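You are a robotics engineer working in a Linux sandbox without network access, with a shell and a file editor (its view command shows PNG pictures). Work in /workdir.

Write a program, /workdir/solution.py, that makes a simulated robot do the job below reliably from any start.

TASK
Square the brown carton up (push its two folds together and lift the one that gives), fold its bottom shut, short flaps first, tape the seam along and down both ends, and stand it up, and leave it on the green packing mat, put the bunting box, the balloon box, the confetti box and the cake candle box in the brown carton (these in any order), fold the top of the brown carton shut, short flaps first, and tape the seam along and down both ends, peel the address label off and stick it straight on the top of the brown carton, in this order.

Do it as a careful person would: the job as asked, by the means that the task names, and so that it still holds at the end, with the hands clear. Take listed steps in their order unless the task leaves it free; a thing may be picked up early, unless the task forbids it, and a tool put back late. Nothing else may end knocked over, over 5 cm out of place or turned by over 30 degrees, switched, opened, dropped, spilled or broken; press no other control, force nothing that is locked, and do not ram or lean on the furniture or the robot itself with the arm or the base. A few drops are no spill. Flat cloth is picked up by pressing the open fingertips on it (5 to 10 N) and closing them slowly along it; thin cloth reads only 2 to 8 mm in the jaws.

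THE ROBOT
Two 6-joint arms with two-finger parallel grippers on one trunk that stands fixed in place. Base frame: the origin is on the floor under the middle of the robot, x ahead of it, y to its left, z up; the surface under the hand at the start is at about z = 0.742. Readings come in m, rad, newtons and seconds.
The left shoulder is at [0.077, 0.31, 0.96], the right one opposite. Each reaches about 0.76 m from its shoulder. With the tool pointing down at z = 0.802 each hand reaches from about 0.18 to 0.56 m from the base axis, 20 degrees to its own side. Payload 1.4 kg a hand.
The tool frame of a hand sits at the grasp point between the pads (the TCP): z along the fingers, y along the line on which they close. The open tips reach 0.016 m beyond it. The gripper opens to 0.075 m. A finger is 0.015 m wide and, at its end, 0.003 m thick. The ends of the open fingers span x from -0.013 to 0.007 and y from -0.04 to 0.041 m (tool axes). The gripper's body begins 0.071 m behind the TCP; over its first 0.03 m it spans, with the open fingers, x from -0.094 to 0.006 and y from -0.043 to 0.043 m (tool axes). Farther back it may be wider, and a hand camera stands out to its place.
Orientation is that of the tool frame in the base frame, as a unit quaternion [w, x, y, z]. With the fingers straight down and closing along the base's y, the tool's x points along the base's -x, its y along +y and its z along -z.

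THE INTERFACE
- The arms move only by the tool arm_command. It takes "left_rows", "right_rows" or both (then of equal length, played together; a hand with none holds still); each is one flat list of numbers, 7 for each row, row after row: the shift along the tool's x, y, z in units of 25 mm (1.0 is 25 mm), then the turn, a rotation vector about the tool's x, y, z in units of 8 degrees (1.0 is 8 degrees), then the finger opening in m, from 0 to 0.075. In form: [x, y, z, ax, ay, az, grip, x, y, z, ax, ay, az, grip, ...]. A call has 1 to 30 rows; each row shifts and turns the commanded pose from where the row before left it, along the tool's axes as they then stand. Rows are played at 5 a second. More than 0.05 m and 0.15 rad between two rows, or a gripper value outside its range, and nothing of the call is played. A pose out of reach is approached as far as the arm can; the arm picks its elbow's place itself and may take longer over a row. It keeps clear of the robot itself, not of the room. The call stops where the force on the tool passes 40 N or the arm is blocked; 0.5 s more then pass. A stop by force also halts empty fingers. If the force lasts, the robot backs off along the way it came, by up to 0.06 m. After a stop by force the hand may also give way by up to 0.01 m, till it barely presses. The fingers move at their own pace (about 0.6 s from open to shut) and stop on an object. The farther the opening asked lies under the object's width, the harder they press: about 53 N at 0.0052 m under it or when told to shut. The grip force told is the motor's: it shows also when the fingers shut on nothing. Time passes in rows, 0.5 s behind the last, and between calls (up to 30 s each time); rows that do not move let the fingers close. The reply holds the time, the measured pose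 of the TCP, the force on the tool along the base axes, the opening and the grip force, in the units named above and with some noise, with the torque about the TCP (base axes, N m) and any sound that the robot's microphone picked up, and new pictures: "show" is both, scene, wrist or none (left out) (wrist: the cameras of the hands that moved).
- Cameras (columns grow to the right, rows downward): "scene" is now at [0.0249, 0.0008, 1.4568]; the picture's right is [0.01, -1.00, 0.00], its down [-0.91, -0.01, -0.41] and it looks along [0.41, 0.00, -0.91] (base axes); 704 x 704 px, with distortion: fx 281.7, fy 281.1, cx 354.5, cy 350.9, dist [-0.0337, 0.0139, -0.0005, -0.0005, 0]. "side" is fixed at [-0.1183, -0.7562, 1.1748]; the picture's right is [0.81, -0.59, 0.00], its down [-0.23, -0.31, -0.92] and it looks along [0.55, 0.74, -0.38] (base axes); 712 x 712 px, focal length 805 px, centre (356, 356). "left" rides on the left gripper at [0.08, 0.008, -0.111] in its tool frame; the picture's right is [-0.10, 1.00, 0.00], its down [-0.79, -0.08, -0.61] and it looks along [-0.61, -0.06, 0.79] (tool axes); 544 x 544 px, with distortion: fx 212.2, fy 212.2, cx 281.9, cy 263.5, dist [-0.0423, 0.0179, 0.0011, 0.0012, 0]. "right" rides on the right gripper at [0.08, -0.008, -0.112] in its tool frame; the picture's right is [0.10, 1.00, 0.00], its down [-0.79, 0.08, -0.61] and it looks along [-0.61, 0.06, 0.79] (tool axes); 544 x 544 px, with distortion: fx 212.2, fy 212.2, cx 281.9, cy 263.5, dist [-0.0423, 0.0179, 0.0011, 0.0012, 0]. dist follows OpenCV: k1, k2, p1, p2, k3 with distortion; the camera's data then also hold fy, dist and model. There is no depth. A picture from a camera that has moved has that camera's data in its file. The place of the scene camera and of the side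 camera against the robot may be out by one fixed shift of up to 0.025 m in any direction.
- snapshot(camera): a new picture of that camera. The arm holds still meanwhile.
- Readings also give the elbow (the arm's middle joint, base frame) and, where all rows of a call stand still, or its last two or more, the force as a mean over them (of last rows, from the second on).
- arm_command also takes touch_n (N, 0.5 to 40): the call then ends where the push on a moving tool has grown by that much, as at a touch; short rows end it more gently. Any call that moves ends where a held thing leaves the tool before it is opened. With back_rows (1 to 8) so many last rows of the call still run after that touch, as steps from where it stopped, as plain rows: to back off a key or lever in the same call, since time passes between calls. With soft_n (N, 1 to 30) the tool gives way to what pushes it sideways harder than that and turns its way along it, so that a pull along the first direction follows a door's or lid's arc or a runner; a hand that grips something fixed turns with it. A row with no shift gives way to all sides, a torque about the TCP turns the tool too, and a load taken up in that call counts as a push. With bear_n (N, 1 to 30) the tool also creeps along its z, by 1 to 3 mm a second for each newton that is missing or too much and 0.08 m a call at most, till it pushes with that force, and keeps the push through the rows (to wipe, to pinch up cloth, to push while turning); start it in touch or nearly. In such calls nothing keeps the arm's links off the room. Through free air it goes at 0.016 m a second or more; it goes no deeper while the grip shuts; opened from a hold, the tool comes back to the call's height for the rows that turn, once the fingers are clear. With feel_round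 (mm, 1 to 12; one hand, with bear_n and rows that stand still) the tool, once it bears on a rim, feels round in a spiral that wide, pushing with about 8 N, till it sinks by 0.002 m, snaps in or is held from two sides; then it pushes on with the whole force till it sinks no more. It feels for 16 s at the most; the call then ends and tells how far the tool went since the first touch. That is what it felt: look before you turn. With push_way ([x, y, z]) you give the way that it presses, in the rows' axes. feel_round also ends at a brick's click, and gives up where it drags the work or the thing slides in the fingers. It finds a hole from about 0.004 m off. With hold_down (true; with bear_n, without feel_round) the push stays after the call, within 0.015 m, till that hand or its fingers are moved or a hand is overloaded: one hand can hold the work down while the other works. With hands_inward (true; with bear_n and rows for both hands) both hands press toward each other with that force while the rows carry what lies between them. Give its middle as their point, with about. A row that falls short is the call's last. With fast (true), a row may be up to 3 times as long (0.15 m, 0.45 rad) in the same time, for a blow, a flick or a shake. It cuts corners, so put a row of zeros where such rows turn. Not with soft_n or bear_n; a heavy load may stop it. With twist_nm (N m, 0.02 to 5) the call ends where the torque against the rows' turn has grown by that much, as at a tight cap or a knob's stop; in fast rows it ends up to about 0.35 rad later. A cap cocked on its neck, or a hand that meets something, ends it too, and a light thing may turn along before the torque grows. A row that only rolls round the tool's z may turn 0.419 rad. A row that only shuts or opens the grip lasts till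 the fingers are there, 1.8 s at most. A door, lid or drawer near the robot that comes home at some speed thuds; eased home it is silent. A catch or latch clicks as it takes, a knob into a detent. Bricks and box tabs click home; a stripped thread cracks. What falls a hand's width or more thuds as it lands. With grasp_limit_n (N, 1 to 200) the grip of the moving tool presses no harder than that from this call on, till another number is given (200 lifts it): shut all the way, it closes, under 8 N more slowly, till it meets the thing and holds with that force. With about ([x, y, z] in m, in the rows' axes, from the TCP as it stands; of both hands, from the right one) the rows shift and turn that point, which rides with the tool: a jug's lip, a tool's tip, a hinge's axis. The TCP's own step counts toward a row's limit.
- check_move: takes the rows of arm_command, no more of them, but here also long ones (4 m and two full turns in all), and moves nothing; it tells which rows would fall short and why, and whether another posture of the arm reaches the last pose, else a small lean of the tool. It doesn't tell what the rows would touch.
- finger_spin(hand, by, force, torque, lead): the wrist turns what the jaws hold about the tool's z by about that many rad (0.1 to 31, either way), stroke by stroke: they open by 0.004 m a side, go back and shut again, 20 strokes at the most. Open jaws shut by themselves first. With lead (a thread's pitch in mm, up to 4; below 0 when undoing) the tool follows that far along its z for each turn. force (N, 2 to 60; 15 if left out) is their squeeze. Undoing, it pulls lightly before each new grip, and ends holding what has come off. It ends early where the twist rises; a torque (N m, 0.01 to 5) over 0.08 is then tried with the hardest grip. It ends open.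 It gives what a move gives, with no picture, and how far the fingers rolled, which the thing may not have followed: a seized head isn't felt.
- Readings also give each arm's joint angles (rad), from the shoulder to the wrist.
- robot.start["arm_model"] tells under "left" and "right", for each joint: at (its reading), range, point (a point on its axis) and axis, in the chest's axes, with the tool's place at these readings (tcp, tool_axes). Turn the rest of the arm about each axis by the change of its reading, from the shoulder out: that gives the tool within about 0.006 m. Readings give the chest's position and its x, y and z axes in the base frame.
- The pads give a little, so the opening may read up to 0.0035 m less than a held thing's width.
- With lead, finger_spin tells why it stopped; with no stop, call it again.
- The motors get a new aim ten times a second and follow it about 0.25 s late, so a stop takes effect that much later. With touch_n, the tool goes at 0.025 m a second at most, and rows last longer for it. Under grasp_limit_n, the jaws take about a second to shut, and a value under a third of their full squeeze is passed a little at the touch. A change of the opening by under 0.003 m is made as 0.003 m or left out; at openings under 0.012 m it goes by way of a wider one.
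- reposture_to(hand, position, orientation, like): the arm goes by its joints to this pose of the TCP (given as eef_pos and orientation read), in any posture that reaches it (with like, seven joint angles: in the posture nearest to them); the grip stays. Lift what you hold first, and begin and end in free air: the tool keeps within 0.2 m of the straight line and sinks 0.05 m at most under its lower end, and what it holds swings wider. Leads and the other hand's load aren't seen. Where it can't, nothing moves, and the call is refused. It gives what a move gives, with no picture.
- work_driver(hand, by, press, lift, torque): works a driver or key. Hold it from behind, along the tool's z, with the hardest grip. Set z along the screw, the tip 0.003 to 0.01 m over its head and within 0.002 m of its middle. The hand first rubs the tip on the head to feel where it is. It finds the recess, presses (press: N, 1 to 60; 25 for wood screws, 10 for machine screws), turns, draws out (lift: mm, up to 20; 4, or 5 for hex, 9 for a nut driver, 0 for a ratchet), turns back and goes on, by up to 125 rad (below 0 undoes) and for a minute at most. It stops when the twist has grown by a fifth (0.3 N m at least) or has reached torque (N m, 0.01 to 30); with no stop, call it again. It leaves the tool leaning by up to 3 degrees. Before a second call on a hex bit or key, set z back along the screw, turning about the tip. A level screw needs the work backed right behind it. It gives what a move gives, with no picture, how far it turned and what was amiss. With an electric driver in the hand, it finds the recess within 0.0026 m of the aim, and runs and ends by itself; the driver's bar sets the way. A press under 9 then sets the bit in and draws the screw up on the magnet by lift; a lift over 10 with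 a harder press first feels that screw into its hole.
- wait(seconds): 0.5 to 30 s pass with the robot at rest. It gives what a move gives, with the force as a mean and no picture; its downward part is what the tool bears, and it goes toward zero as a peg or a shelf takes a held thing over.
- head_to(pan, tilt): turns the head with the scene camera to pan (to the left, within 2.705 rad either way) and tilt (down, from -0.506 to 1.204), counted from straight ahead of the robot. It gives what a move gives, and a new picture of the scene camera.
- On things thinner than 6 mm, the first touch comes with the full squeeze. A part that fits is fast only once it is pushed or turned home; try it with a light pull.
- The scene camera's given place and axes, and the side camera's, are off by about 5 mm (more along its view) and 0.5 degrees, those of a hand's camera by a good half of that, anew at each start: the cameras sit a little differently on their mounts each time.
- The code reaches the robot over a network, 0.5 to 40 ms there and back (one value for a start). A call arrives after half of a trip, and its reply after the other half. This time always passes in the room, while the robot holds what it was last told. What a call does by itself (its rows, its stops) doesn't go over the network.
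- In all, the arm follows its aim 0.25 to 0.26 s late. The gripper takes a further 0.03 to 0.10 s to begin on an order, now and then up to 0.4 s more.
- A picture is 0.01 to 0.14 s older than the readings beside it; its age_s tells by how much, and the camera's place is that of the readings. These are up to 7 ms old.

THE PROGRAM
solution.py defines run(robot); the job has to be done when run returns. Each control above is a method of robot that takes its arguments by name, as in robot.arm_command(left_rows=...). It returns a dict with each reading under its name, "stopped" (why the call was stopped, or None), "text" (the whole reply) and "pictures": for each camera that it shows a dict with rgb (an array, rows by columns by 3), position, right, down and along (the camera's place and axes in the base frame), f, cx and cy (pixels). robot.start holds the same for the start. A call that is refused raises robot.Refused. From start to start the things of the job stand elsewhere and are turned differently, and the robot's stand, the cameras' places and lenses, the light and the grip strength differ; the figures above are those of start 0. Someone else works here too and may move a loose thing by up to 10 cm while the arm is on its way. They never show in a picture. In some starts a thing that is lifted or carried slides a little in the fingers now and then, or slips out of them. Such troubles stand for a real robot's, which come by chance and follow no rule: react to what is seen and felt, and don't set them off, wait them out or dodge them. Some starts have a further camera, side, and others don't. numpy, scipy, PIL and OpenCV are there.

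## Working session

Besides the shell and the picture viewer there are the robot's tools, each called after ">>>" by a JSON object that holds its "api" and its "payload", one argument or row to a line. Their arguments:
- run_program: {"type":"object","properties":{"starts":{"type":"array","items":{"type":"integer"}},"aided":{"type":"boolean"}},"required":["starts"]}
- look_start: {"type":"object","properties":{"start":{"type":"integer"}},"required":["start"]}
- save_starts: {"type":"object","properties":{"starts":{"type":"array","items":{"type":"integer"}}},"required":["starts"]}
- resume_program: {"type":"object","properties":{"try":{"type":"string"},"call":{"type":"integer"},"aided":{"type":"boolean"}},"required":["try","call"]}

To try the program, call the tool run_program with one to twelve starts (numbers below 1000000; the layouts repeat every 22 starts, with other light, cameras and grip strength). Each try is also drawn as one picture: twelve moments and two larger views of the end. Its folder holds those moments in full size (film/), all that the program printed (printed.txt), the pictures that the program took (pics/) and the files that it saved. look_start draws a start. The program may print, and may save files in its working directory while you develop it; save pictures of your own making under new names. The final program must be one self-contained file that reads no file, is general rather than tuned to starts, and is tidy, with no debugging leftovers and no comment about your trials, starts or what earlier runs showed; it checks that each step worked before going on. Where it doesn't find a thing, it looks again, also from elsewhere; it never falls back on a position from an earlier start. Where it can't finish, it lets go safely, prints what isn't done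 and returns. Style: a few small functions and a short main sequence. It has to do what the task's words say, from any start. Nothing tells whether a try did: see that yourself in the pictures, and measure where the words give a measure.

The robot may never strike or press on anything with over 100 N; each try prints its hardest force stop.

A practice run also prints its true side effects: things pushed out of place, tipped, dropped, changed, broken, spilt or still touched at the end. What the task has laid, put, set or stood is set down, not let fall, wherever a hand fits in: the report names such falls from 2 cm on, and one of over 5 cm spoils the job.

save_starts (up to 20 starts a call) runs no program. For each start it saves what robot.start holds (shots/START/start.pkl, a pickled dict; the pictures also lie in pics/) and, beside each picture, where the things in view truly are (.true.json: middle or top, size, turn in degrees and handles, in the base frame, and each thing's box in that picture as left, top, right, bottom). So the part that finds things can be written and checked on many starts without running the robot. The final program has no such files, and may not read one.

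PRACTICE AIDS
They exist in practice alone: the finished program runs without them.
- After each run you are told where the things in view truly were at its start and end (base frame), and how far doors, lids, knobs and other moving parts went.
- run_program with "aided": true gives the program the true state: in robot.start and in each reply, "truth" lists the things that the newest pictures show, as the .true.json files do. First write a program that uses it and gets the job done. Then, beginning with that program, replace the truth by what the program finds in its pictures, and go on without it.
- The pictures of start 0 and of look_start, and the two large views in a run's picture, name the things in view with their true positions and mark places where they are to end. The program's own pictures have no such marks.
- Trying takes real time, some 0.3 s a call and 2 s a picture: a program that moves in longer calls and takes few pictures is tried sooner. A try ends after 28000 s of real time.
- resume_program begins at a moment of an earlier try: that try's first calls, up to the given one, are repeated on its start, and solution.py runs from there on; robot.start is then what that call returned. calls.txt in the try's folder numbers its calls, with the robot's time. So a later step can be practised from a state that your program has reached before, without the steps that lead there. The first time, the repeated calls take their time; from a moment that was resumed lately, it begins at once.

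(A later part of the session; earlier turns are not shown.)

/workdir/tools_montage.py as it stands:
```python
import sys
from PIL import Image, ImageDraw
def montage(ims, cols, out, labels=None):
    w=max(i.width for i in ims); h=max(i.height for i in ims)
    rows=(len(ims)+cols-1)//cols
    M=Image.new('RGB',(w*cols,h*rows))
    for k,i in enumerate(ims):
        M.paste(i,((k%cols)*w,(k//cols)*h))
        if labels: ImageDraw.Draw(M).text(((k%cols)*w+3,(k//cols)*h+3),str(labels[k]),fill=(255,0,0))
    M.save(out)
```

View /workdir/v/m1.png

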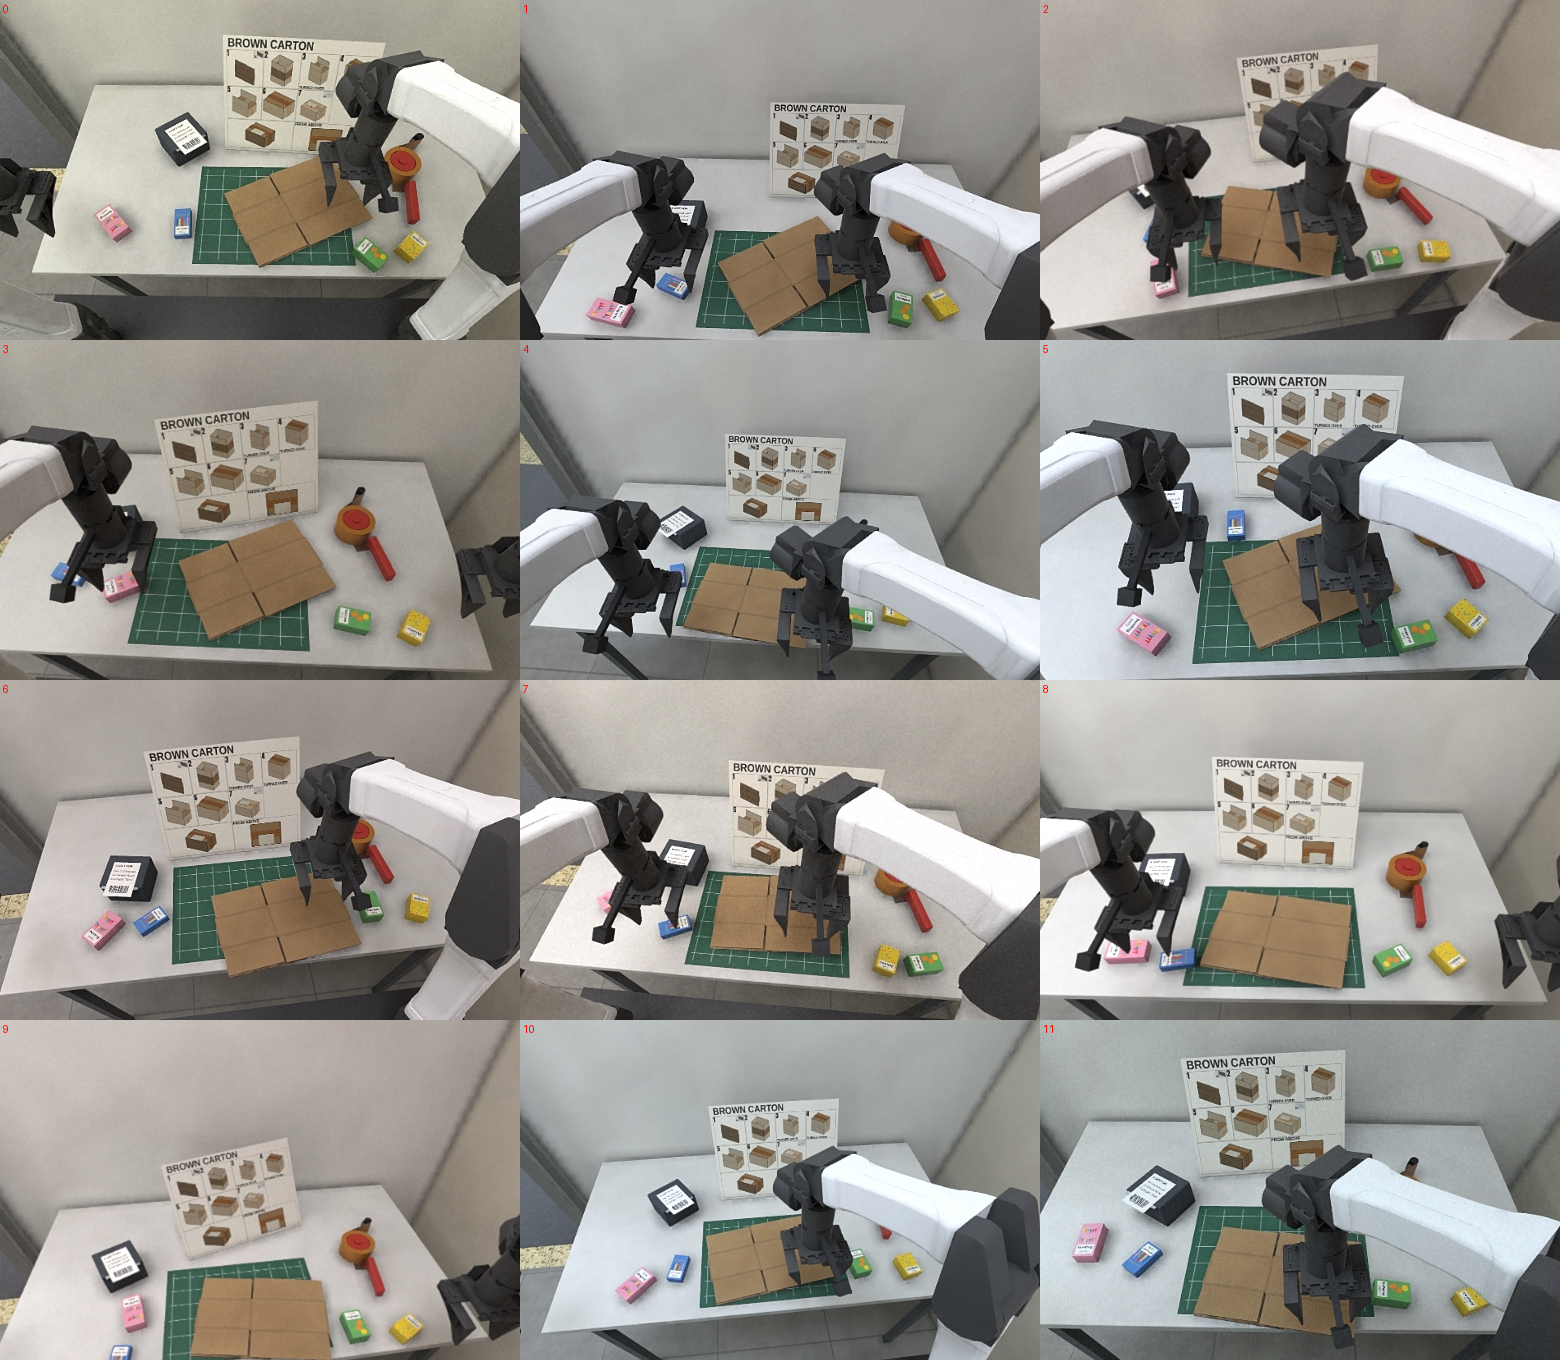

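View /workdir/v/m2.png

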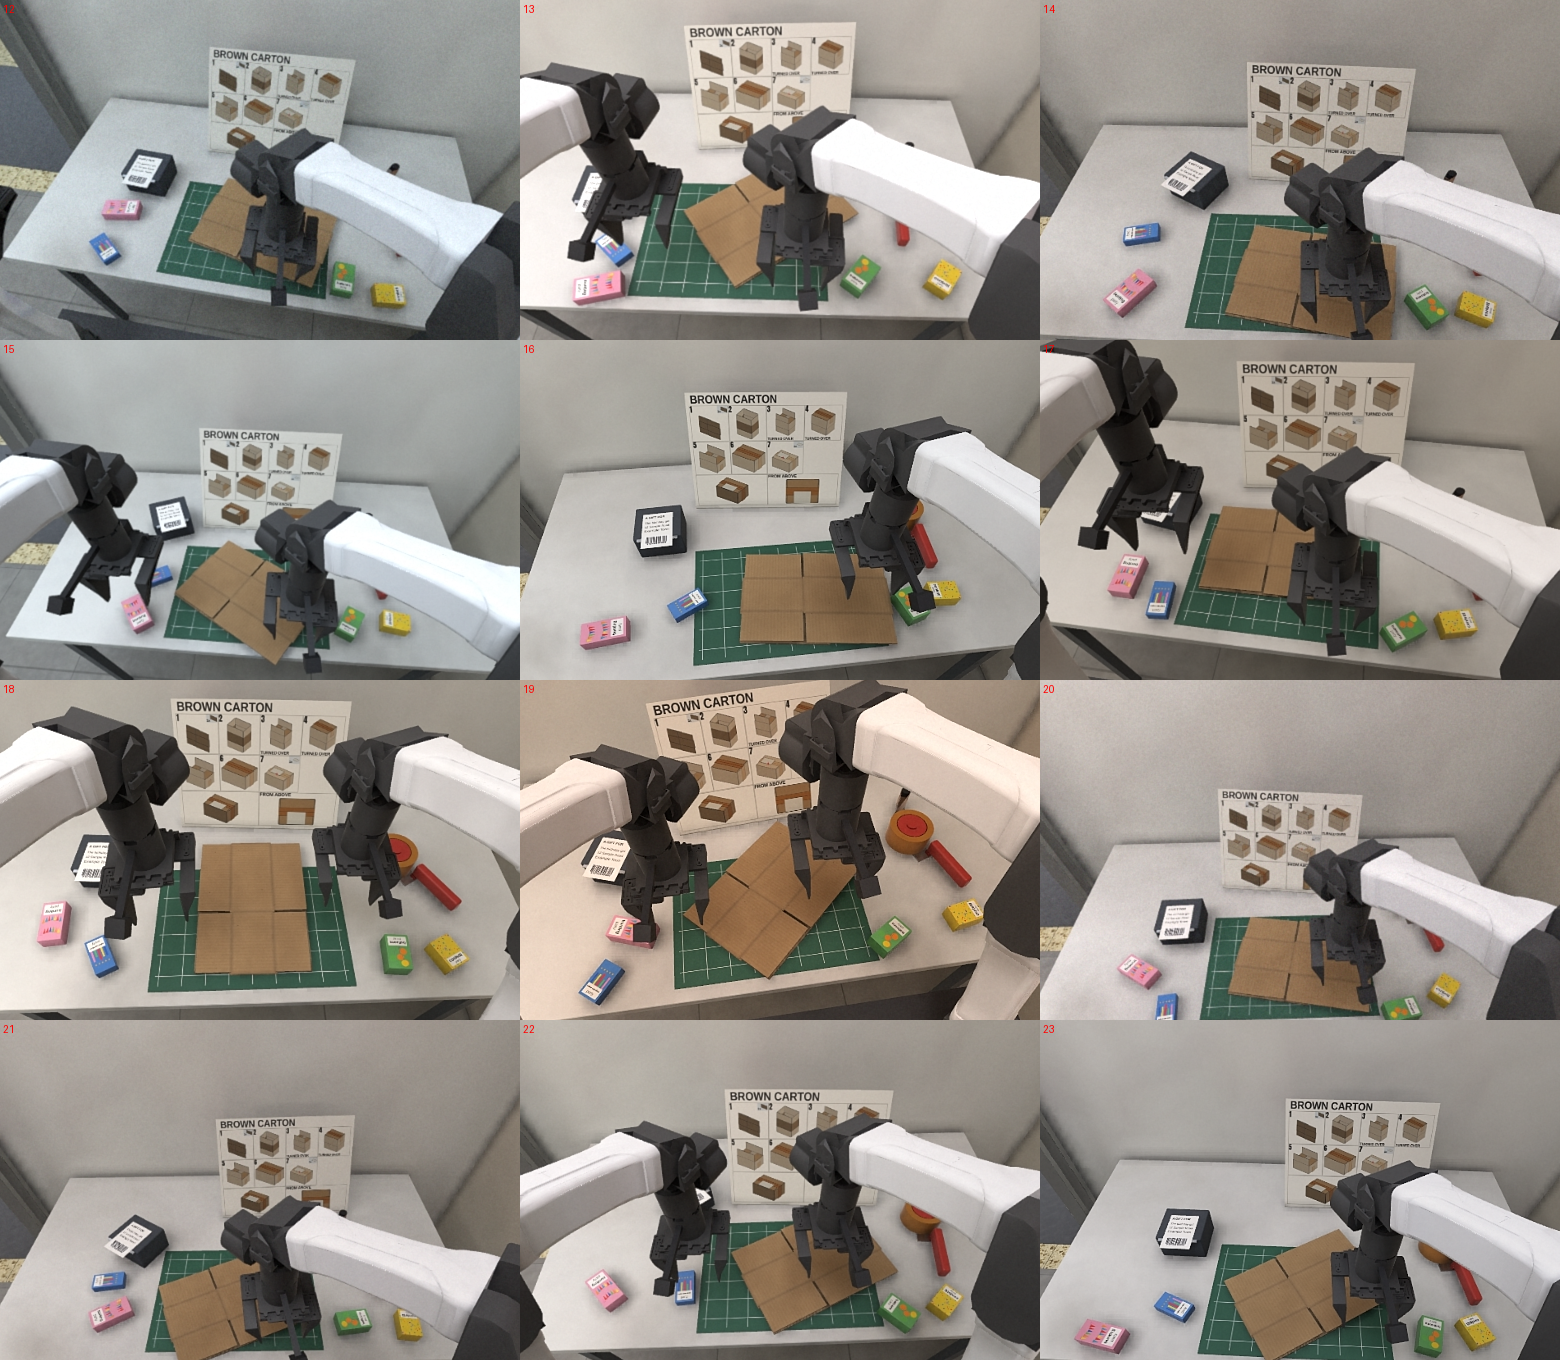

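```bash
cd /workdir; python3 - <<'E'
import sys; sys.path.insert(0,'.')
from tools_montage import *
import pickle,json
ims=[Image.open(f'shots/{i}/pics/000_side.png').resize((500,500)) for i in (1,3,5,8,9,13)]
montage(ims,3,'v/m1.png',(1,3,5,8,9,13))
Image.open('shots/8/pics/000_scene.png').crop((260,170,540,440)).resize((1120,1080),Image.LANCZOS).save('v/m2.png')
names=set()
for i in range(26):
    T={}
    for c in ['scene','right','left','side']:
        for t in json.load(open(f'shots/{i}/pics/000_{c}.true.json'))['things']:
            T[t['name']]=t; names.add(t['name'])
    def f(n):
        if n not in T: return None
        t=T[n]; return (t.get('centre',t.get('top')),t.get('yaw'))
    print(i,'C',f('brown carton'),T['brown carton']['size'],'mat',f('green packing mat'),'lab',f('address label'),T.get('address label',{}).get('size'))
    print('    ',[ (f(n),T[n]['size']) if n in T else None for n in ['bunting box','cake candle box','balloon box','confetti box']])
print(names)
E
```

```text
0 C ([0.422, -0.05, 0.744], -65.0) [0.21, 0.101, 0.004] mat ([0.435, -0.05, 0.742], -90.0) lab ([0.647, 0.21, 0.816], -52.0) [0.076, 0.114, 0.0]
     [(([0.388, 0.4, 0.755], 133.0), [0.052, 0.1, 0.03]), (([0.39, 0.204, 0.751], -85.0), [0.045, 0.085, 0.022]), (([0.3, -0.303, 0.759], 137.0), [0.05, 0.08, 0.036]), (([0.323, -0.421, 0.757], 43.0), [0.05, 0.07, 0.035])]
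1 C ([0.467, 0.039, 0.744], -58.0) [0.21, 0.101, 0.004] mat ([0.485, 0.0, 0.742], -90.0) lab ([0.622, 0.313, 0.816], -90.0) [0.076, 0.114, 0.0]
     [(([0.349, 0.441, 0.755], -11.0), [0.052, 0.1, 0.03]), (([0.435, 0.296, 0.751], -22.0), [0.045, 0.085, 0.022]), (([0.385, -0.303, 0.758], 75.0), [0.05, 0.08, 0.036]), (([0.4, -0.411, 0.757], 112.0), [0.05, 0.07, 0.035])]
2 C ([0.521, 0.045, 0.744], -110.0) [0.21, 0.101, 0.004] mat ([0.485, 0.0, 0.742], -90.0) lab ([0.678, 0.318, 0.816], -56.0) [0.076, 0.114, 0.0]
     [(([0.385, 0.276, 0.755], -79.0), [0.052, 0.1, 0.03]), (([0.539, 0.306, 0.751], 71.0), [0.045, 0.085, 0.022]), (([0.341, -0.3, 0.758], 180.0), [0.05, 0.08, 0.036]), (([0.34, -0.44, 0.757], 169.0), [0.05, 0.07, 0.035])]
3 C ([0.448, 0.086, 0.744], -63.0) [0.21, 0.101, 0.004] mat ([0.435, 0.1, 0.742], -90.0) lab ([0.562, 0.404, 0.816], -77.0) [0.076, 0.114, 0.0]
     [(([0.426, 0.36, 0.756], -153.0), [0.052, 0.1, 0.03]), (([0.457, 0.517, 0.751], -14.0), [0.045, 0.085, 0.022]), (([0.351, -0.224, 0.758], 168.0), [0.05, 0.08, 0.036]), (([0.337, -0.373, 0.757], -120.0), [0.05, 0.07, 0.035])]
4 C ([0.532, 0.177, 0.744], -97.0) [0.21, 0.101, 0.004] mat ([0.585, 0.1, 0.742], -90.0) lab ([0.778, 0.402, 0.816], -127.0) [0.076, 0.114, 0.0]
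     [(([0.55, 0.484, 0.755], 19.0), [0.052, 0.1, 0.03]), (([0.6, 0.356, 0.751], -72.0), [0.045, 0.085, 0.022]), (([0.475, -0.213, 0.758], -8.0), [0.05, 0.08, 0.036]), (([0.5, -0.325, 0.757], 167.0), [0.05, 0.07, 0.035])]
5 C ([0.453, 0.031, 0.744], -68.0) [0.21, 0.101, 0.004] mat ([0.435, 0.0, 0.742], -90.0) lab ([0.649, 0.306, 0.816], -86.0) [0.076, 0.114, 0.0]
     [(([0.342, 0.328, 0.755], 148.0), [0.052, 0.1, 0.03]), (([0.639, 0.142, 0.751], -88.0), [0.045, 0.085, 0.022]), (([0.311, -0.254, 0.759], -169.0), [0.05, 0.08, 0.036]), (([0.35, -0.379, 0.757], -53.0), [0.05, 0.07, 0.035])]
6 C ([0.409, -0.059, 0.744], -82.0) [0.21, 0.101, 0.004] mat ([0.485, -0.05, 0.742], -90.0) lab ([0.56, 0.289, 0.816], -100.0) [0.076, 0.114, 0.0]
     [(([0.441, 0.351, 0.755], -131.0), [0.052, 0.1, 0.03]), (([0.455, 0.225, 0.751], 33.0), [0.045, 0.085, 0.022]), (([0.422, -0.376, 0.758], -89.0), [0.05, 0.08, 0.036]), (([0.402, -0.509, 0.757], 64.0), [0.05, 0.07, 0.035])]
7 C ([0.454, 0.11, 0.744], -88.0) [0.21, 0.101, 0.004] mat ([0.435, 0.05, 0.742], -90.0) lab ([0.562, 0.345, 0.816], -98.0) [0.076, 0.114, 0.0]
     [(([0.458, 0.515, 0.755], 44.0), [0.052, 0.1, 0.03]), (([0.379, 0.318, 0.751], 25.0), [0.045, 0.085, 0.022]), (([0.323, -0.36, 0.758], -169.0), [0.05, 0.08, 0.036]), (([0.325, -0.263, 0.757], -109.0), [0.05, 0.07, 0.035])]
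8 C ([0.535, 0.115, 0.744], -100.0) [0.21, 0.101, 0.004] mat ([0.535, 0.05, 0.742], -90.0) lab ([0.675, 0.383, 0.816], -88.0) [0.076, 0.114, 0.0]
     [(([0.459, 0.423, 0.755], -176.0), [0.052, 0.1, 0.03]), (([0.439, 0.291, 0.752], -171.0), [0.045, 0.085, 0.022]), (([0.443, -0.241, 0.758], 26.0), [0.05, 0.08, 0.036]), (([0.45, -0.38, 0.757], -59.0), [0.05, 0.07, 0.035])]
9 C ([0.505, -0.025, 0.744], -100.0) [0.21, 0.101, 0.004] mat ([0.535, -0.05, 0.742], -90.0) lab ([0.675, 0.291, 0.816], -63.0) [0.076, 0.114, 0.0]
     [(([0.541, 0.251, 0.755], 103.0), [0.052, 0.1, 0.03]), (([0.4, 0.273, 0.751], 84.0), [0.045, 0.085, 0.022]), (([0.417, -0.338, 0.758], 93.0), [0.05, 0.08, 0.036]), (([0.39, -0.473, 0.757], 26.0), [0.05, 0.07, 0.035])]
10 C ([0.518, 0.038, 0.744], -82.0) [0.21, 0.101, 0.004] mat ([0.535, -0.05, 0.742], -90.0) lab ([0.737, 0.248, 0.816], -54.0) [0.076, 0.114, 0.0]
     [(([0.46, 0.352, 0.755], 47.0), [0.052, 0.1, 0.03]), (([0.507, 0.235, 0.751], -103.0), [0.045, 0.085, 0.022]), (([0.463, -0.307, 0.758], 100.0), [0.05, 0.08, 0.036]), (([0.439, -0.454, 0.757], -80.0), [0.05, 0.07, 0.035])]
11 C ([0.481, 0.112, 0.744], -99.0) [0.21, 0.101, 0.004] mat ([0.535, 0.05, 0.742], -90.0) lab ([0.673, 0.378, 0.816], -122.0) [0.076, 0.114, 0.0]
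     [(([0.558, 0.518, 0.755], -88.0), [0.052, 0.1, 0.03]), (([0.513, 0.377, 0.751], 56.0), [0.045, 0.085, 0.022]), (([0.423, -0.209, 0.759], 173.0), [0.05, 0.08, 0.036]), (([0.411, -0.391, 0.757], -158.0), [0.05, 0.07, 0.035])]
12 C ([0.529, 0.132, 0.744], -104.0) [0.21, 0.101, 0.004] mat ([0.485, 0.1, 0.742], -90.0) lab ([0.596, 0.434, 0.816], -94.0) [0.076, 0.114, 0.0]
     [(([0.491, 0.475, 0.755], 9.0), [0.052, 0.1, 0.03]), (([0.363, 0.473, 0.751], -39.0), [0.045, 0.085, 0.022]), (([0.378, -0.156, 0.758], -94.0), [0.05, 0.08, 0.036]), (([0.353, -0.267, 0.757], 5.0), [0.05, 0.07, 0.035])]
13 C ([0.51, 0.074, 0.744], -54.0) [0.21, 0.101, 0.004] mat ([0.485, 0.1, 0.742], -90.0) lab ([0.551, 0.414, 0.816], -91.0) [0.076, 0.114, 0.0]
     [(([0.336, 0.378, 0.755], -166.0), [0.052, 0.1, 0.03]), (([0.437, 0.372, 0.751], 138.0), [0.045, 0.085, 0.022]), (([0.379, -0.191, 0.758], -129.0), [0.05, 0.08, 0.036]), (([0.376, -0.373, 0.757], -128.0), [0.05, 0.07, 0.035])]
14 C ([0.466, 0.066, 0.744], -99.0) [0.21, 0.101, 0.004] mat ([0.485, 0.05, 0.742], -90.0) lab ([0.704, 0.33, 0.816], -119.0) [0.076, 0.114, 0.0]
     [(([0.396, 0.405, 0.755], -124.0), [0.052, 0.1, 0.03]), (([0.562, 0.428, 0.751], -167.0), [0.045, 0.085, 0.022]), (([0.387, -0.247, 0.758], 121.0), [0.05, 0.08, 0.036]), (([0.386, -0.353, 0.757], -24.0), [0.05, 0.07, 0.035])]
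15 C ([0.512, 0.117, 0.744], -122.0) [0.21, 0.101, 0.004] mat ([0.485, 0.05, 0.742], -90.0) lab ([0.698, 0.32, 0.816], -67.0) [0.076, 0.114, 0.0]
     [(([0.383, 0.353, 0.755], -53.0), [0.052, 0.1, 0.03]), (([0.509, 0.333, 0.751], -150.0), [0.045, 0.085, 0.022]), (([0.394, -0.222, 0.758], -117.0), [0.05, 0.08, 0.036]), (([0.405, -0.345, 0.757], 170.0), [0.05, 0.07, 0.035])]
16 C ([0.479, -0.101, 0.744], -97.0) [0.21, 0.101, 0.004] mat ([0.485, -0.1, 0.742], -90.0) lab ([0.664, 0.203, 0.816], -88.0) [0.076, 0.114, 0.0]
     [(([0.418, 0.316, 0.755], 7.0), [0.052, 0.1, 0.03]), (([0.473, 0.133, 0.753], 28.0), [0.045, 0.085, 0.022]), (([0.412, -0.391, 0.758], -73.0), [0.05, 0.08, 0.036]), (([0.437, -0.481, 0.757], 177.0), [0.05, 0.07, 0.035])]
17 C ([0.546, 0.187, 0.744], -90.0) [0.21, 0.101, 0.004] mat ([0.485, 0.1, 0.742], -90.0) lab ([0.605, 0.421, 0.816], -100.0) [0.076, 0.114, 0.0]
     [(([0.423, 0.453, 0.755], 89.0), [0.052, 0.1, 0.03]), (([0.375, 0.36, 0.751], -85.0), [0.045, 0.085, 0.022]), (([0.364, -0.168, 0.758], -145.0), [0.05, 0.08, 0.036]), (([0.395, -0.278, 0.757], 14.0), [0.05, 0.07, 0.035])]
18 C ([0.413, -0.004, 0.744], -1.0) [0.21, 0.101, 0.004] mat ([0.435, 0.0, 0.742], -90.0) lab ([0.569, 0.35, 0.816], -94.0) [0.076, 0.114, 0.0]
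     [(([0.44, 0.447, 0.755], 96.0), [0.052, 0.1, 0.03]), (([0.357, 0.327, 0.751], 117.0), [0.045, 0.085, 0.022]), (([0.337, -0.312, 0.758], 85.0), [0.05, 0.08, 0.036]), (([0.334, -0.422, 0.757], -65.0), [0.05, 0.07, 0.035])]
19 C ([0.428, -0.014, 0.744], -46.0) [0.21, 0.101, 0.004] mat ([0.435, -0.05, 0.742], -90.0) lab ([0.581, 0.296, 0.816], -109.0) [0.076, 0.114, 0.0]
     [(([0.416, 0.255, 0.755], 160.0), [0.052, 0.1, 0.03]), (([0.31, 0.316, 0.751], -127.0), [0.045, 0.085, 0.022]), (([0.318, -0.299, 0.759], 32.0), [0.05, 0.08, 0.036]), (([0.347, -0.484, 0.757], 10.0), [0.05, 0.07, 0.035])]
20 C ([0.5, 0.034, 0.744], -100.0) [0.21, 0.101, 0.004] mat ([0.485, 0.0, 0.742], -90.0) lab ([0.576, 0.301, 0.816], -88.0) [0.076, 0.114, 0.0]
     [(([0.458, 0.395, 0.755], 149.0), [0.052, 0.1, 0.03]), (([0.347, 0.3, 0.751], -82.0), [0.045, 0.085, 0.022]), (([0.328, -0.268, 0.758], 11.0), [0.05, 0.08, 0.036]), (([0.378, -0.389, 0.757], -134.0), [0.05, 0.07, 0.035])]
21 C ([0.435, 0.126, 0.744], -69.0) [0.21, 0.101, 0.004] mat ([0.485, 0.05, 0.742], -90.0) lab ([0.631, 0.358, 0.816], -123.0) [0.076, 0.114, 0.0]
     [(([0.424, 0.372, 0.755], -150.0), [0.052, 0.1, 0.03]), (([0.528, 0.408, 0.751], -172.0), [0.045, 0.085, 0.022]), (([0.39, -0.248, 0.758], 7.0), [0.05, 0.08, 0.036]), (([0.38, -0.388, 0.757], 83.0), [0.05, 0.07, 0.035])]
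22 C ([0.422, -0.05, 0.744], -65.0) [0.21, 0.101, 0.004] mat ([0.435, -0.05, 0.742], -90.0) lab ([0.647, 0.21, 0.816], -52.0) [0.076, 0.114, 0.0]
     [(([0.388, 0.4, 0.755], 133.0), [0.052, 0.1, 0.03]), (([0.39, 0.204, 0.751], -85.0), [0.045, 0.085, 0.022]), (([0.3, -0.303, 0.759], 137.0), [0.05, 0.08, 0.036]), (([0.323, -0.421, 0.757], 43.0), [0.05, 0.07, 0.035])]
23 C ([0.467, 0.039, 0.744], -58.0) [0.21, 0.101, 0.004] mat ([0.485, 0.0, 0.742], -90.0) lab ([0.622, 0.313, 0.816], -90.0) [0.076, 0.114, 0.0]
     [(([0.349, 0.441, 0.755], -11.0), [0.052, 0.1, 0.03]), (([0.435, 0.296, 0.751], -22.0), [0.045, 0.085, 0.022]), (([0.385, -0.303, 0.758], 75.0), [0.05, 0.08, 0.036]), (([0.4, -0.411, 0.757], 112.0), [0.05, 0.07, 0.035])]
24 C ([0.521, 0.045, 0.744], -110.0) [0.21, 0.101, 0.004] mat ([0.485, 0.0, 0.742], -90.0) lab ([0.678, 0.318, 0.816], -56.0) [0.076, 0.114, 0.0]
     [(([0.385, 0.276, 0.755], -79.0), [0.052, 0.1, 0.03]), (([0.539, 0.306, 0.751], 71.0), [0.045, 0.085, 0.022]), (([0.341, -0.3, 0.758], 180.0), [0.05, 0.08, 0.036]), (([0.34, -0.44, 0.757], 169.0), [0.05, 0.07, 0.035])]
25 C ([0.448, 0.086, 0.744], -63.0) [0.21, 0.101, 0.004] mat ([0.435, 0.1, 0.742], -90.0) lab ([0.562, 0.404, 0.816], -77.0) [0.076, 0.114, 0.0]
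     [(([0.426, 0.36, 0.756], -153.0), [0.052, 0.1, 0.03]), (([0.456, 0.517, 0.751], -14.0), [0.045, 0.085, 0.022]), (([0.351, -0.224, 0.758], 168.0), [0.05, 0.08, 0.036]), (([0.337, -0.373, 0.757], -120.0), [0.05, 0.07, 0.035])]
{'label feeder', 'balloon box', 'brown carton front top flap', 'confetti box', 'green packing mat', 'brown carton left wall', 'brown carton left top flap', 'brown carton right wall', 'brown carton back bottom flap', 'brown carton inside', 'red tape gun', 'address label', 'brown carton left bottom flap', 'brown carton right bottom flap', 'brown carton back wall', 'brown carton back top flap', 'bunting box', 'cake candle box', 'brown carton right top flap', 'brown carton front bottom flap', 'brown carton'}
```

View /workdir/v/m1.png

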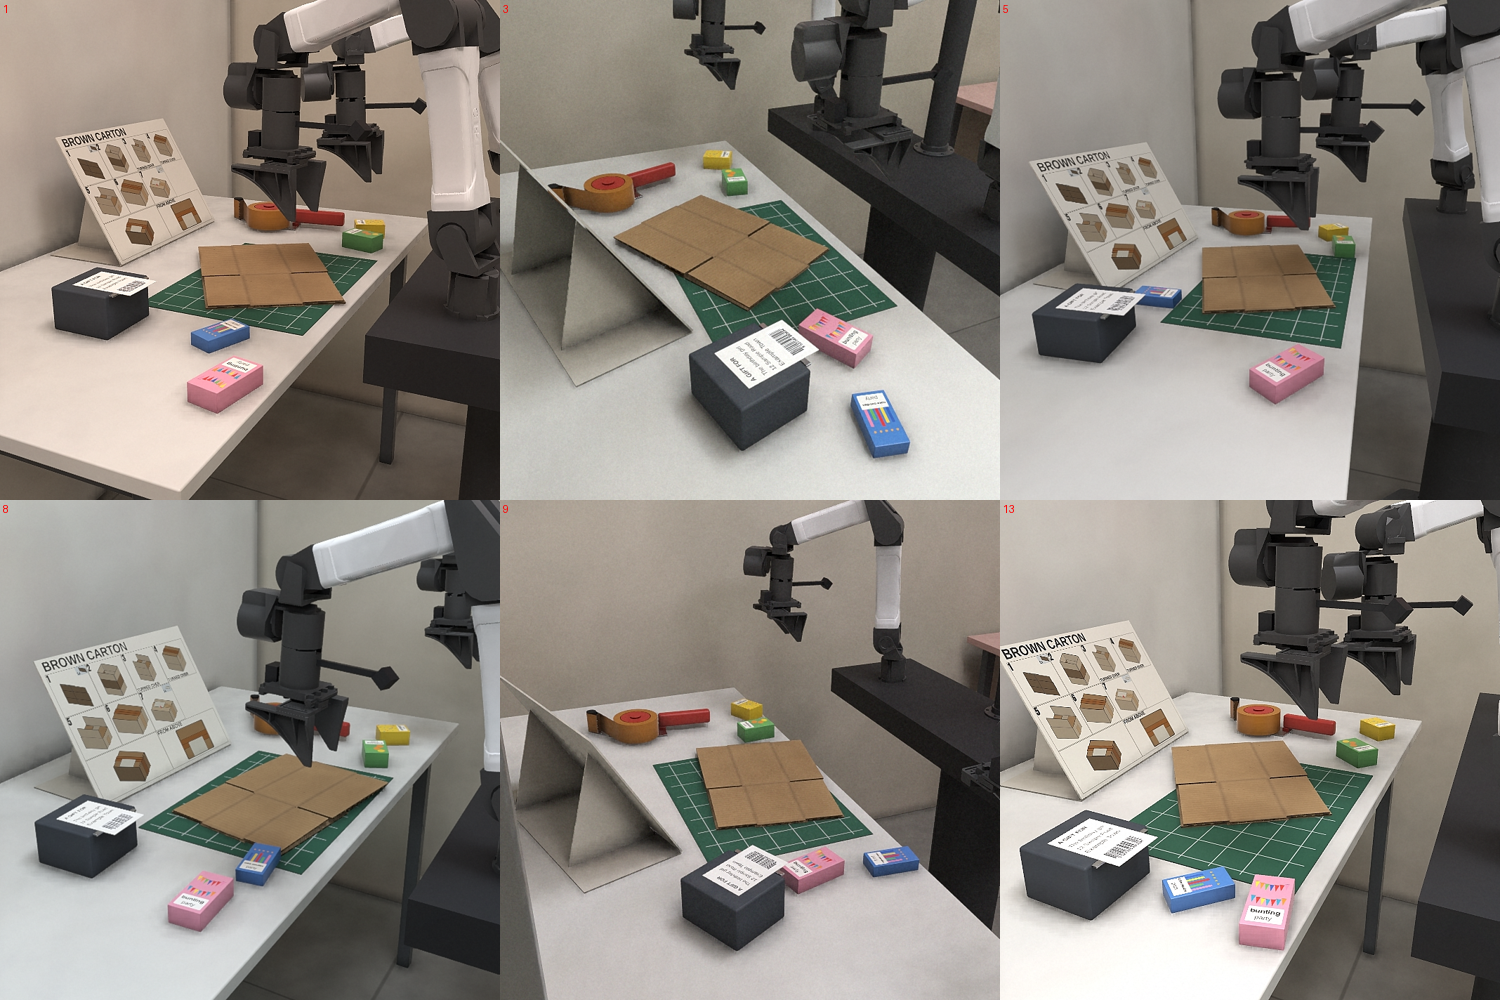

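View /workdir/v/m2.png

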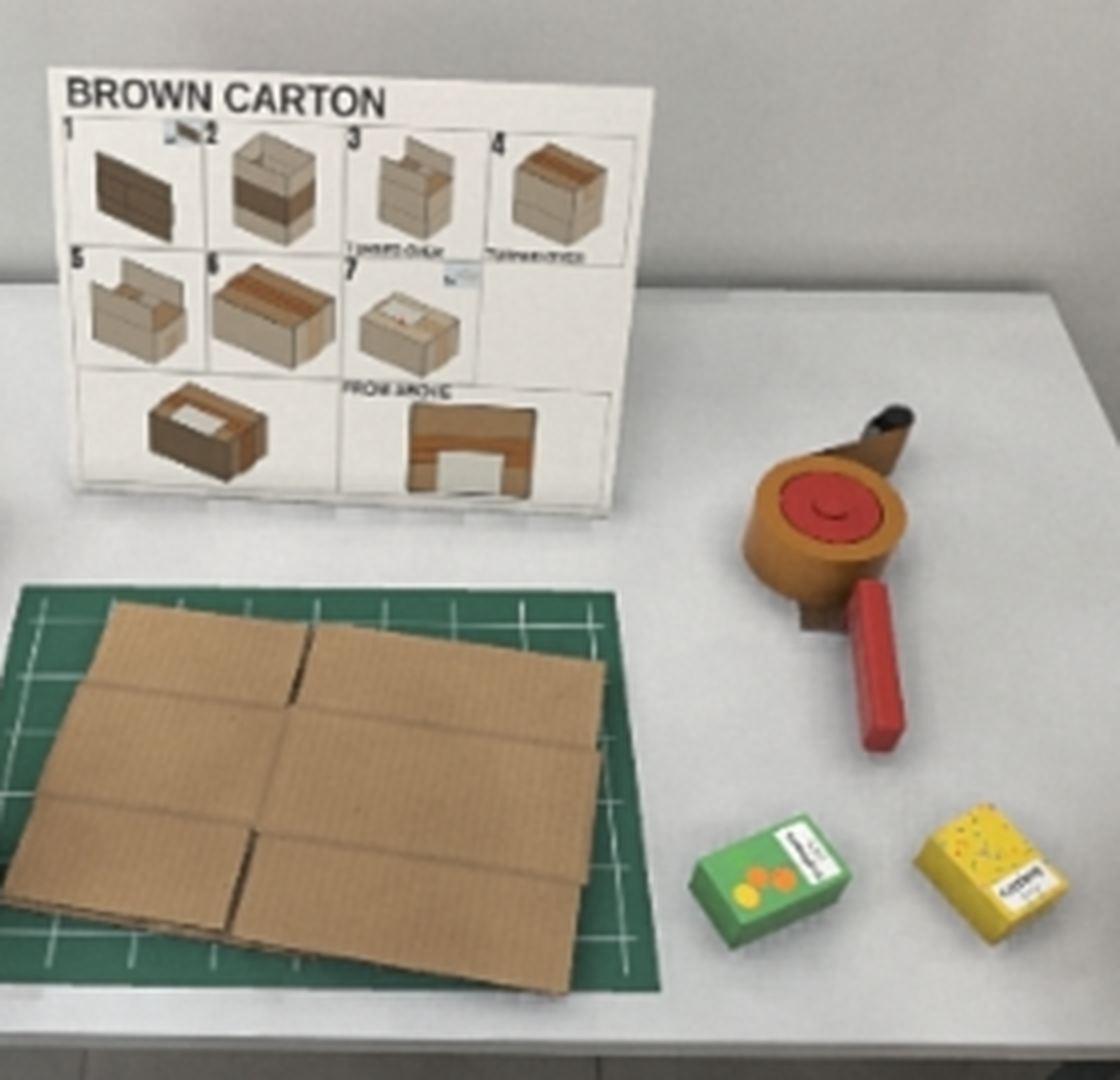

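```bash
cd /workdir; python3 - <<'E'
import json
for i in range(26):
    T={}
    for c in ['scene','right','left','side']:
        for t in json.load(open(f'shots/{i}/pics/000_{c}.true.json'))['things']:
            T[t['name']]=t
    for n in ['red tape gun','label feeder']:
        if n in T: print(i,T[n])
i=8
T={}
for c in ['scene','right','left','side']:
    for t in json.load(open(f'shots/{i}/pics/000_{c}.true.json'))['things']:
        T[t['name']]=t
for t in T.values(): print(t)
E
python3 -c "import mujoco" ; pip list 2>/dev/null; which gcc g++ cc
```

```text
3 {'name': 'label feeder', 'centre': [0.588, 0.41, 0.777], 'size': [0.12, 0.118, 0.075], 'yaw': -77.0, 'tilt': 0, 'foot_top_z': [0.74, 0.815], 'box': [269, 460, 443, 642]}
7 {'name': 'label feeder', 'centre': [0.588, 0.341, 0.777], 'size': [0.12, 0.118, 0.075], 'yaw': -98.0, 'tilt': 0, 'foot_top_z': [0.74, 0.815], 'box': [87, 375, 215, 473]}
13 {'name': 'label feeder', 'centre': [0.577, 0.413, 0.777], 'size': [0.12, 0.118, 0.075], 'yaw': -91.0, 'tilt': 0, 'foot_top_z': [0.74, 0.815], 'box': [28, 441, 214, 599]}
18 {'name': 'red tape gun', 'centre': [0.573, -0.387, 0.769], 'size': [0.307, 0.125, 0.058], 'yaw': 29.0, 'tilt': 0, 'foot_top_z': [0.74, 0.798], 'handles': [[0.499, -0.448, 0.769]], 'box': [394, 194, 582, 253]}
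19 {'name': 'label feeder', 'centre': [0.606, 0.287, 0.777], 'size': [0.12, 0.118, 0.075], 'yaw': -109.0, 'tilt': 0, 'foot_top_z': [0.74, 0.815], 'box': [73, 365, 198, 473]}
{'name': 'brown carton', 'centre': [0.535, 0.115, 0.744], 'size': [0.21, 0.101, 0.004], 'yaw': -100.0, 'tilt': 0, 'foot_top_z': [0.742, 0.745], 'box': [285, 438, 428, 488]}
{'name': 'green packing mat', 'top': [0.535, 0.05, 0.742], 'size': [0.44, 0.32], 'yaw': -90.0}
{'name': 'bunting box', 'centre': [0.459, 0.423, 0.755], 'size': [0.052, 0.1, 0.03], 'yaw': -176.0, 'tilt': 0, 'foot_top_z': [0.74, 0.77], 'box': [239, 528, 333, 615]}
{'name': 'brown carton inside', 'top': [0.491, 0.122, 0.82], 'size': [0.198, 0.138], 'yaw': -100.0}
{'name': 'balloon box', 'centre': [0.443, -0.241, 0.758], 'size': [0.05, 0.08, 0.036], 'yaw': 26.0, 'tilt': 0, 'foot_top_z': [0.74, 0.776], 'box': [515, 342, 554, 382]}
{'name': 'confetti box', 'centre': [0.45, -0.38, 0.757], 'size': [0.05, 0.07, 0.035], 'yaw': -59.0, 'tilt': 0, 'foot_top_z': [0.74, 0.775], 'box': [535, 320, 584, 350]}
{'name': 'cake candle box', 'centre': [0.439, 0.291, 0.752], 'size': [0.045, 0.085, 0.022], 'yaw': -171.0, 'tilt': 2, 'foot_top_z': [0.74, 0.765], 'box': [335, 488, 400, 550]}
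{'name': 'address label', 'centre': [0.675, 0.383, 0.816], 'size': [0.076, 0.114, 0.0], 'yaw': -88.0, 'tilt': 0, 'foot_top_z': [0.815, 0.816], 'box': [80, 428, 205, 477]}
{'name': 'brown carton left bottom flap', 'centre': [0.456, 0.159, 0.75], 'handles': [[0.423, 0.14, 0.751]], 'moves': 'turns', 'axis': [-0.17, -0.98, 0.03], 'pivot': [0.494, 0.152, 0.75], 'now': 0.0, 'shut_open': [90.0, 0.0], 'box': [347, 437, 468, 502]}
{'name': 'brown carton front bottom flap', 'centre': [0.447, 0.13, 0.744], 'handles': [[0.423, 0.168, 0.744]], 'moves': 'turns', 'axis': [0.17, 0.99, 0.0], 'pivot': [0.485, 0.123, 0.744], 'now': 0.0, 'shut_open': [90.0, 0.0], 'box': [350, 440, 496, 508]}
{'name': 'brown carton left wall', 'centre': [0.54, 0.144, 0.75], 'moves': 'turns', 'axis': [-0.99, 0.17, 0.0], 'pivot': [0.527, 0.07, 0.751], 'now': 2.0, 'shut_open': [90.0, 0.0], 'box': [287, 417, 420, 484]}
{'name': 'brown carton back bottom flap', 'centre': [0.422, -0.018, 0.753], 'handles': [[0.386, -0.046, 0.753]], 'moves': 'turns', 'axis': [-0.17, -0.99, 0.0], 'pivot': [0.459, -0.024, 0.753], 'now': 0.0, 'shut_open': [90.0, 0.0], 'box': [424, 389, 553, 455]}
{'name': 'brown carton left top flap', 'centre': [0.623, 0.13, 0.75], 'handles': [[0.653, 0.125, 0.75]], 'moves': 'turns', 'axis': [0.17, 0.98, -0.03], 'pivot': [0.586, 0.136, 0.75], 'now': 0.0, 'shut_open': [90.0, 0.0], 'box': [246, 403, 361, 459]}
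{'name': 'brown carton front top flap', 'centre': [0.622, 0.1, 0.744], 'handles': [[0.651, 0.095, 0.744]], 'moves': 'turns', 'axis': [-0.17, -0.99, 0.0], 'pivot': [0.584, 0.106, 0.744], 'now': 0.0, 'shut_open': [90.0, 0.0], 'box': [245, 407, 360, 461]}
{'name': 'brown carton right bottom flap', 'centre': [0.42, -0.048, 0.746], 'handles': [[0.395, -0.02, 0.746]], 'moves': 'turns', 'axis': [0.17, 0.98, -0.03], 'pivot': [0.458, -0.055, 0.746], 'now': -0.0, 'shut_open': [90.0, 0.0], 'box': [493, 407, 549, 444]}
{'name': 'brown carton back wall', 'centre': [0.509, -0.033, 0.753], 'moves': 'turns', 'axis': [-0.99, 0.17, 0.0], 'pivot': [0.491, -0.136, 0.751], 'now': 178.0, 'shut_open': [90.0, 0.0], 'box': [361, 372, 508, 438]}which: no gcc in (/usr/local/sbin:/usr/local/bin:/usr/sbin:/usr/bin:/sbin:/bin)
which: no g++ in (/usr/local/sbin:/usr/local/bin:/usr/sbin:/usr/bin:/sbin:/bin)
which: no cc in (/usr/local/sbin:/usr/local/bin:/usr/sbin:/usr/bin:/sbin:/bin)
```

>>> {"api": "look_start", "payload": {
  "start": 8
}}

```text
clock: 0.0
left_eef_pos: [0.3492, 0.2707, 0.956]
left_orientation: [0.001, 0.003, 1.0, 0.004]
left_contact_force: [-0.2, -0.1, 0.6]
left_wrist_torque: [-0.01, 0.04, 0.0]
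left_opening: 0.0751
left_finger_force: 0.0
left_joint angles: [0.091, 0.241, 0.0, 1.651, 1.25, 1.578, 0.087]
left_elbow: [0.143, 0.2921, 1.2161]
right_eef_pos: [0.2892, -0.4147, 0.955]
right_orientation: [-0.003, 0.003, 1.0, -0.004]
right_contact_force: [1.1, 0.2, -0.3]
right_wrist_torque: [0.01, -0.02, 0.01]
right_opening: 0.0751
right_finger_force: 0.1
right_joint angles: [-0.393, 0.099, 0.0, 1.82, 1.223, 1.581, -0.387]
right_elbow: [0.1029, -0.3181, 1.2231]
chest position: [0.0002, 0.0001, 0.9599]
chest axes: [[1.0, -0.0004, 0.0], [0.0004, 1.0, 0.0], [0.0, 0.0, 1.0]]
head pan, tilt: [0.016, 0.949]
pictures: runs/003_start8/pics/000_scene.png, runs/003_start8/pics/000_right.png, runs/003_start8/pics/000_left.png, runs/003_start8/pics/000_side.png
```

```bash
cd /workdir; python3 -c "import mujoco; print(mujoco.__version__)" 2>&1; python3 -c "
import importlib.metadata as m
print([(d.metadata['Name'],d.version) for d in m.distributions()])"; df -h /workdir /tmp; ls runs
```

```text
3.10.0
[('opencv-python-headless', '4.12.0.88'), ('PyOpenGL', '3.1.10'), ('scipy', '1.16.1'), ('pillow', '12.3.0'), ('fsspec', '2024.12.0'), ('numpy', '2.3.5'), ('absl-py', '2.2.2'), ('glfw', '2.10.0'), ('mujoco', '3.10.0'), ('etils', '1.12.0'), ('typing_extensions', '4.15.0'), ('importlib_resources', '6.4.4'), ('zipp', '3.21.0')]
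Filesystem      Size  Used Avail Use% Mounted on
/dev/vda        252G  1.6G   80G   2% /
/dev/vda        252G  1.6G   80G   2% /
003_start8
```

```bash
cd /workdir; cat > kin.py <<'E'
import numpy as np
from scipy.spatial.transform import Rotation as Rot
def rv(v): return Rot.from_rotvec(np.asarray(v,float)).as_matrix()
def vec(R): return Rot.from_matrix(R).as_rotvec()
class Kin:
    def __init__(s,m,base=(0,0,0.96)):
        k=[0,1,3,4,5,6]
        s.at=np.array(m['at'])[k]; s.lo,s.hi=np.array(m['range'])[k].T
        s.pt=np.array(m['point'])[k]+base; s.ax=np.array(m['axis'])[k]; s.ax/=np.linalg.norm(s.ax,axis=1)[:,None]
        s.tcp=np.array(m['tcp'])+base; s.R0=Rot.from_matrix(np.array(m['tool_axes']).T).as_matrix()
    def fk(s,q,full=False):
        R=np.eye(3);t=np.zeros(3);P=[];A=[]
        for i in range(6):
            P.append(R@s.pt[i]+t);A.append(R@s.ax[i])
            Ri=rv(s.ax[i]*(q[i]-s.at[i])); t=R@(s.pt[i]-Ri@s.pt[i])+t; R=R@Ri
        if full: return R@s.tcp+t,R@s.R0,np.array(P),np.array(A)
        return R@s.tcp+t,R@s.R0
E
python3 - <<'E'
import pickle,numpy as np
from kin import *
np.set_printoptions(precision=4,suppress=True)
for i in (0,3,8):
  s=pickle.load(open(f'shots/{i}/start.pkl','rb'))
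  for h in ('left','right'):
    K=Kin(s['arm_model'][h])
    p,R,P,A=K.fk([0,0,np.pi/2,0,np.pi/2,0],True)
    if i==0: print(h,p,R,P,A,sep='\n')
    else: print(h,p,R.ravel())
E
```

```text
left
[0.5652 0.3    1.24  ]
[[-0.0001  0.      1.    ]
 [ 0.0001  1.     -0.    ]
 [-1.      0.0001 -0.0001]]
[[0.06   0.3    0.9191]
 [0.08   0.3    0.96  ]
 [0.08   0.3    1.224 ]
 [0.325  0.3    1.284 ]
 [0.399  0.3    1.3236]
 [0.4343 0.3    1.2841]]
[[ 0.      0.     -1.    ]
 [-0.      1.      0.    ]
 [-0.      1.     -0.    ]
 [-0.      1.     -0.    ]
 [ 0.0001  0.      1.    ]
 [-1.      0.0001  0.0001]]
right
[ 0.5653 -0.2999  1.24  ]
[[ 0.0001 -0.0001  1.    ]
 [ 0.0001  1.      0.0001]
 [-1.      0.0001  0.0001]]
[[ 0.06   -0.3     0.9191]
 [ 0.08   -0.3     0.96  ]
 [ 0.08   -0.3     1.224 ]
 [ 0.325  -0.2999  1.284 ]
 [ 0.3989 -0.3     1.3235]
 [ 0.4343 -0.3     1.2839]]
[[ 0.      0.      1.    ]
 [-0.0001  1.      0.    ]
 [-0.0001  1.     -0.    ]
 [-0.0001  1.     -0.    ]
 [ 0.      0.     -1.    ]
 [ 1.      0.0001  0.0001]]
left [0.5654 0.2999 1.2401] [ 0.  0.  1.  0.  1. -0. -1.  0.  0.]
right [ 0.5653 -0.3     1.24  ] [ 0.0001 -0.      1.      0.0001  1.      0.     -1.      0.0001  0.0001]
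left [0.5652 0.3    1.24  ] [ 0.  0.  1. -0.  1. -0. -1. -0.  0.]
right [ 0.5653 -0.3     1.2399] [-0.0001  0.0001  1.     -0.0001  1.     -0.0001 -1.     -0.0001 -0.0001]
```

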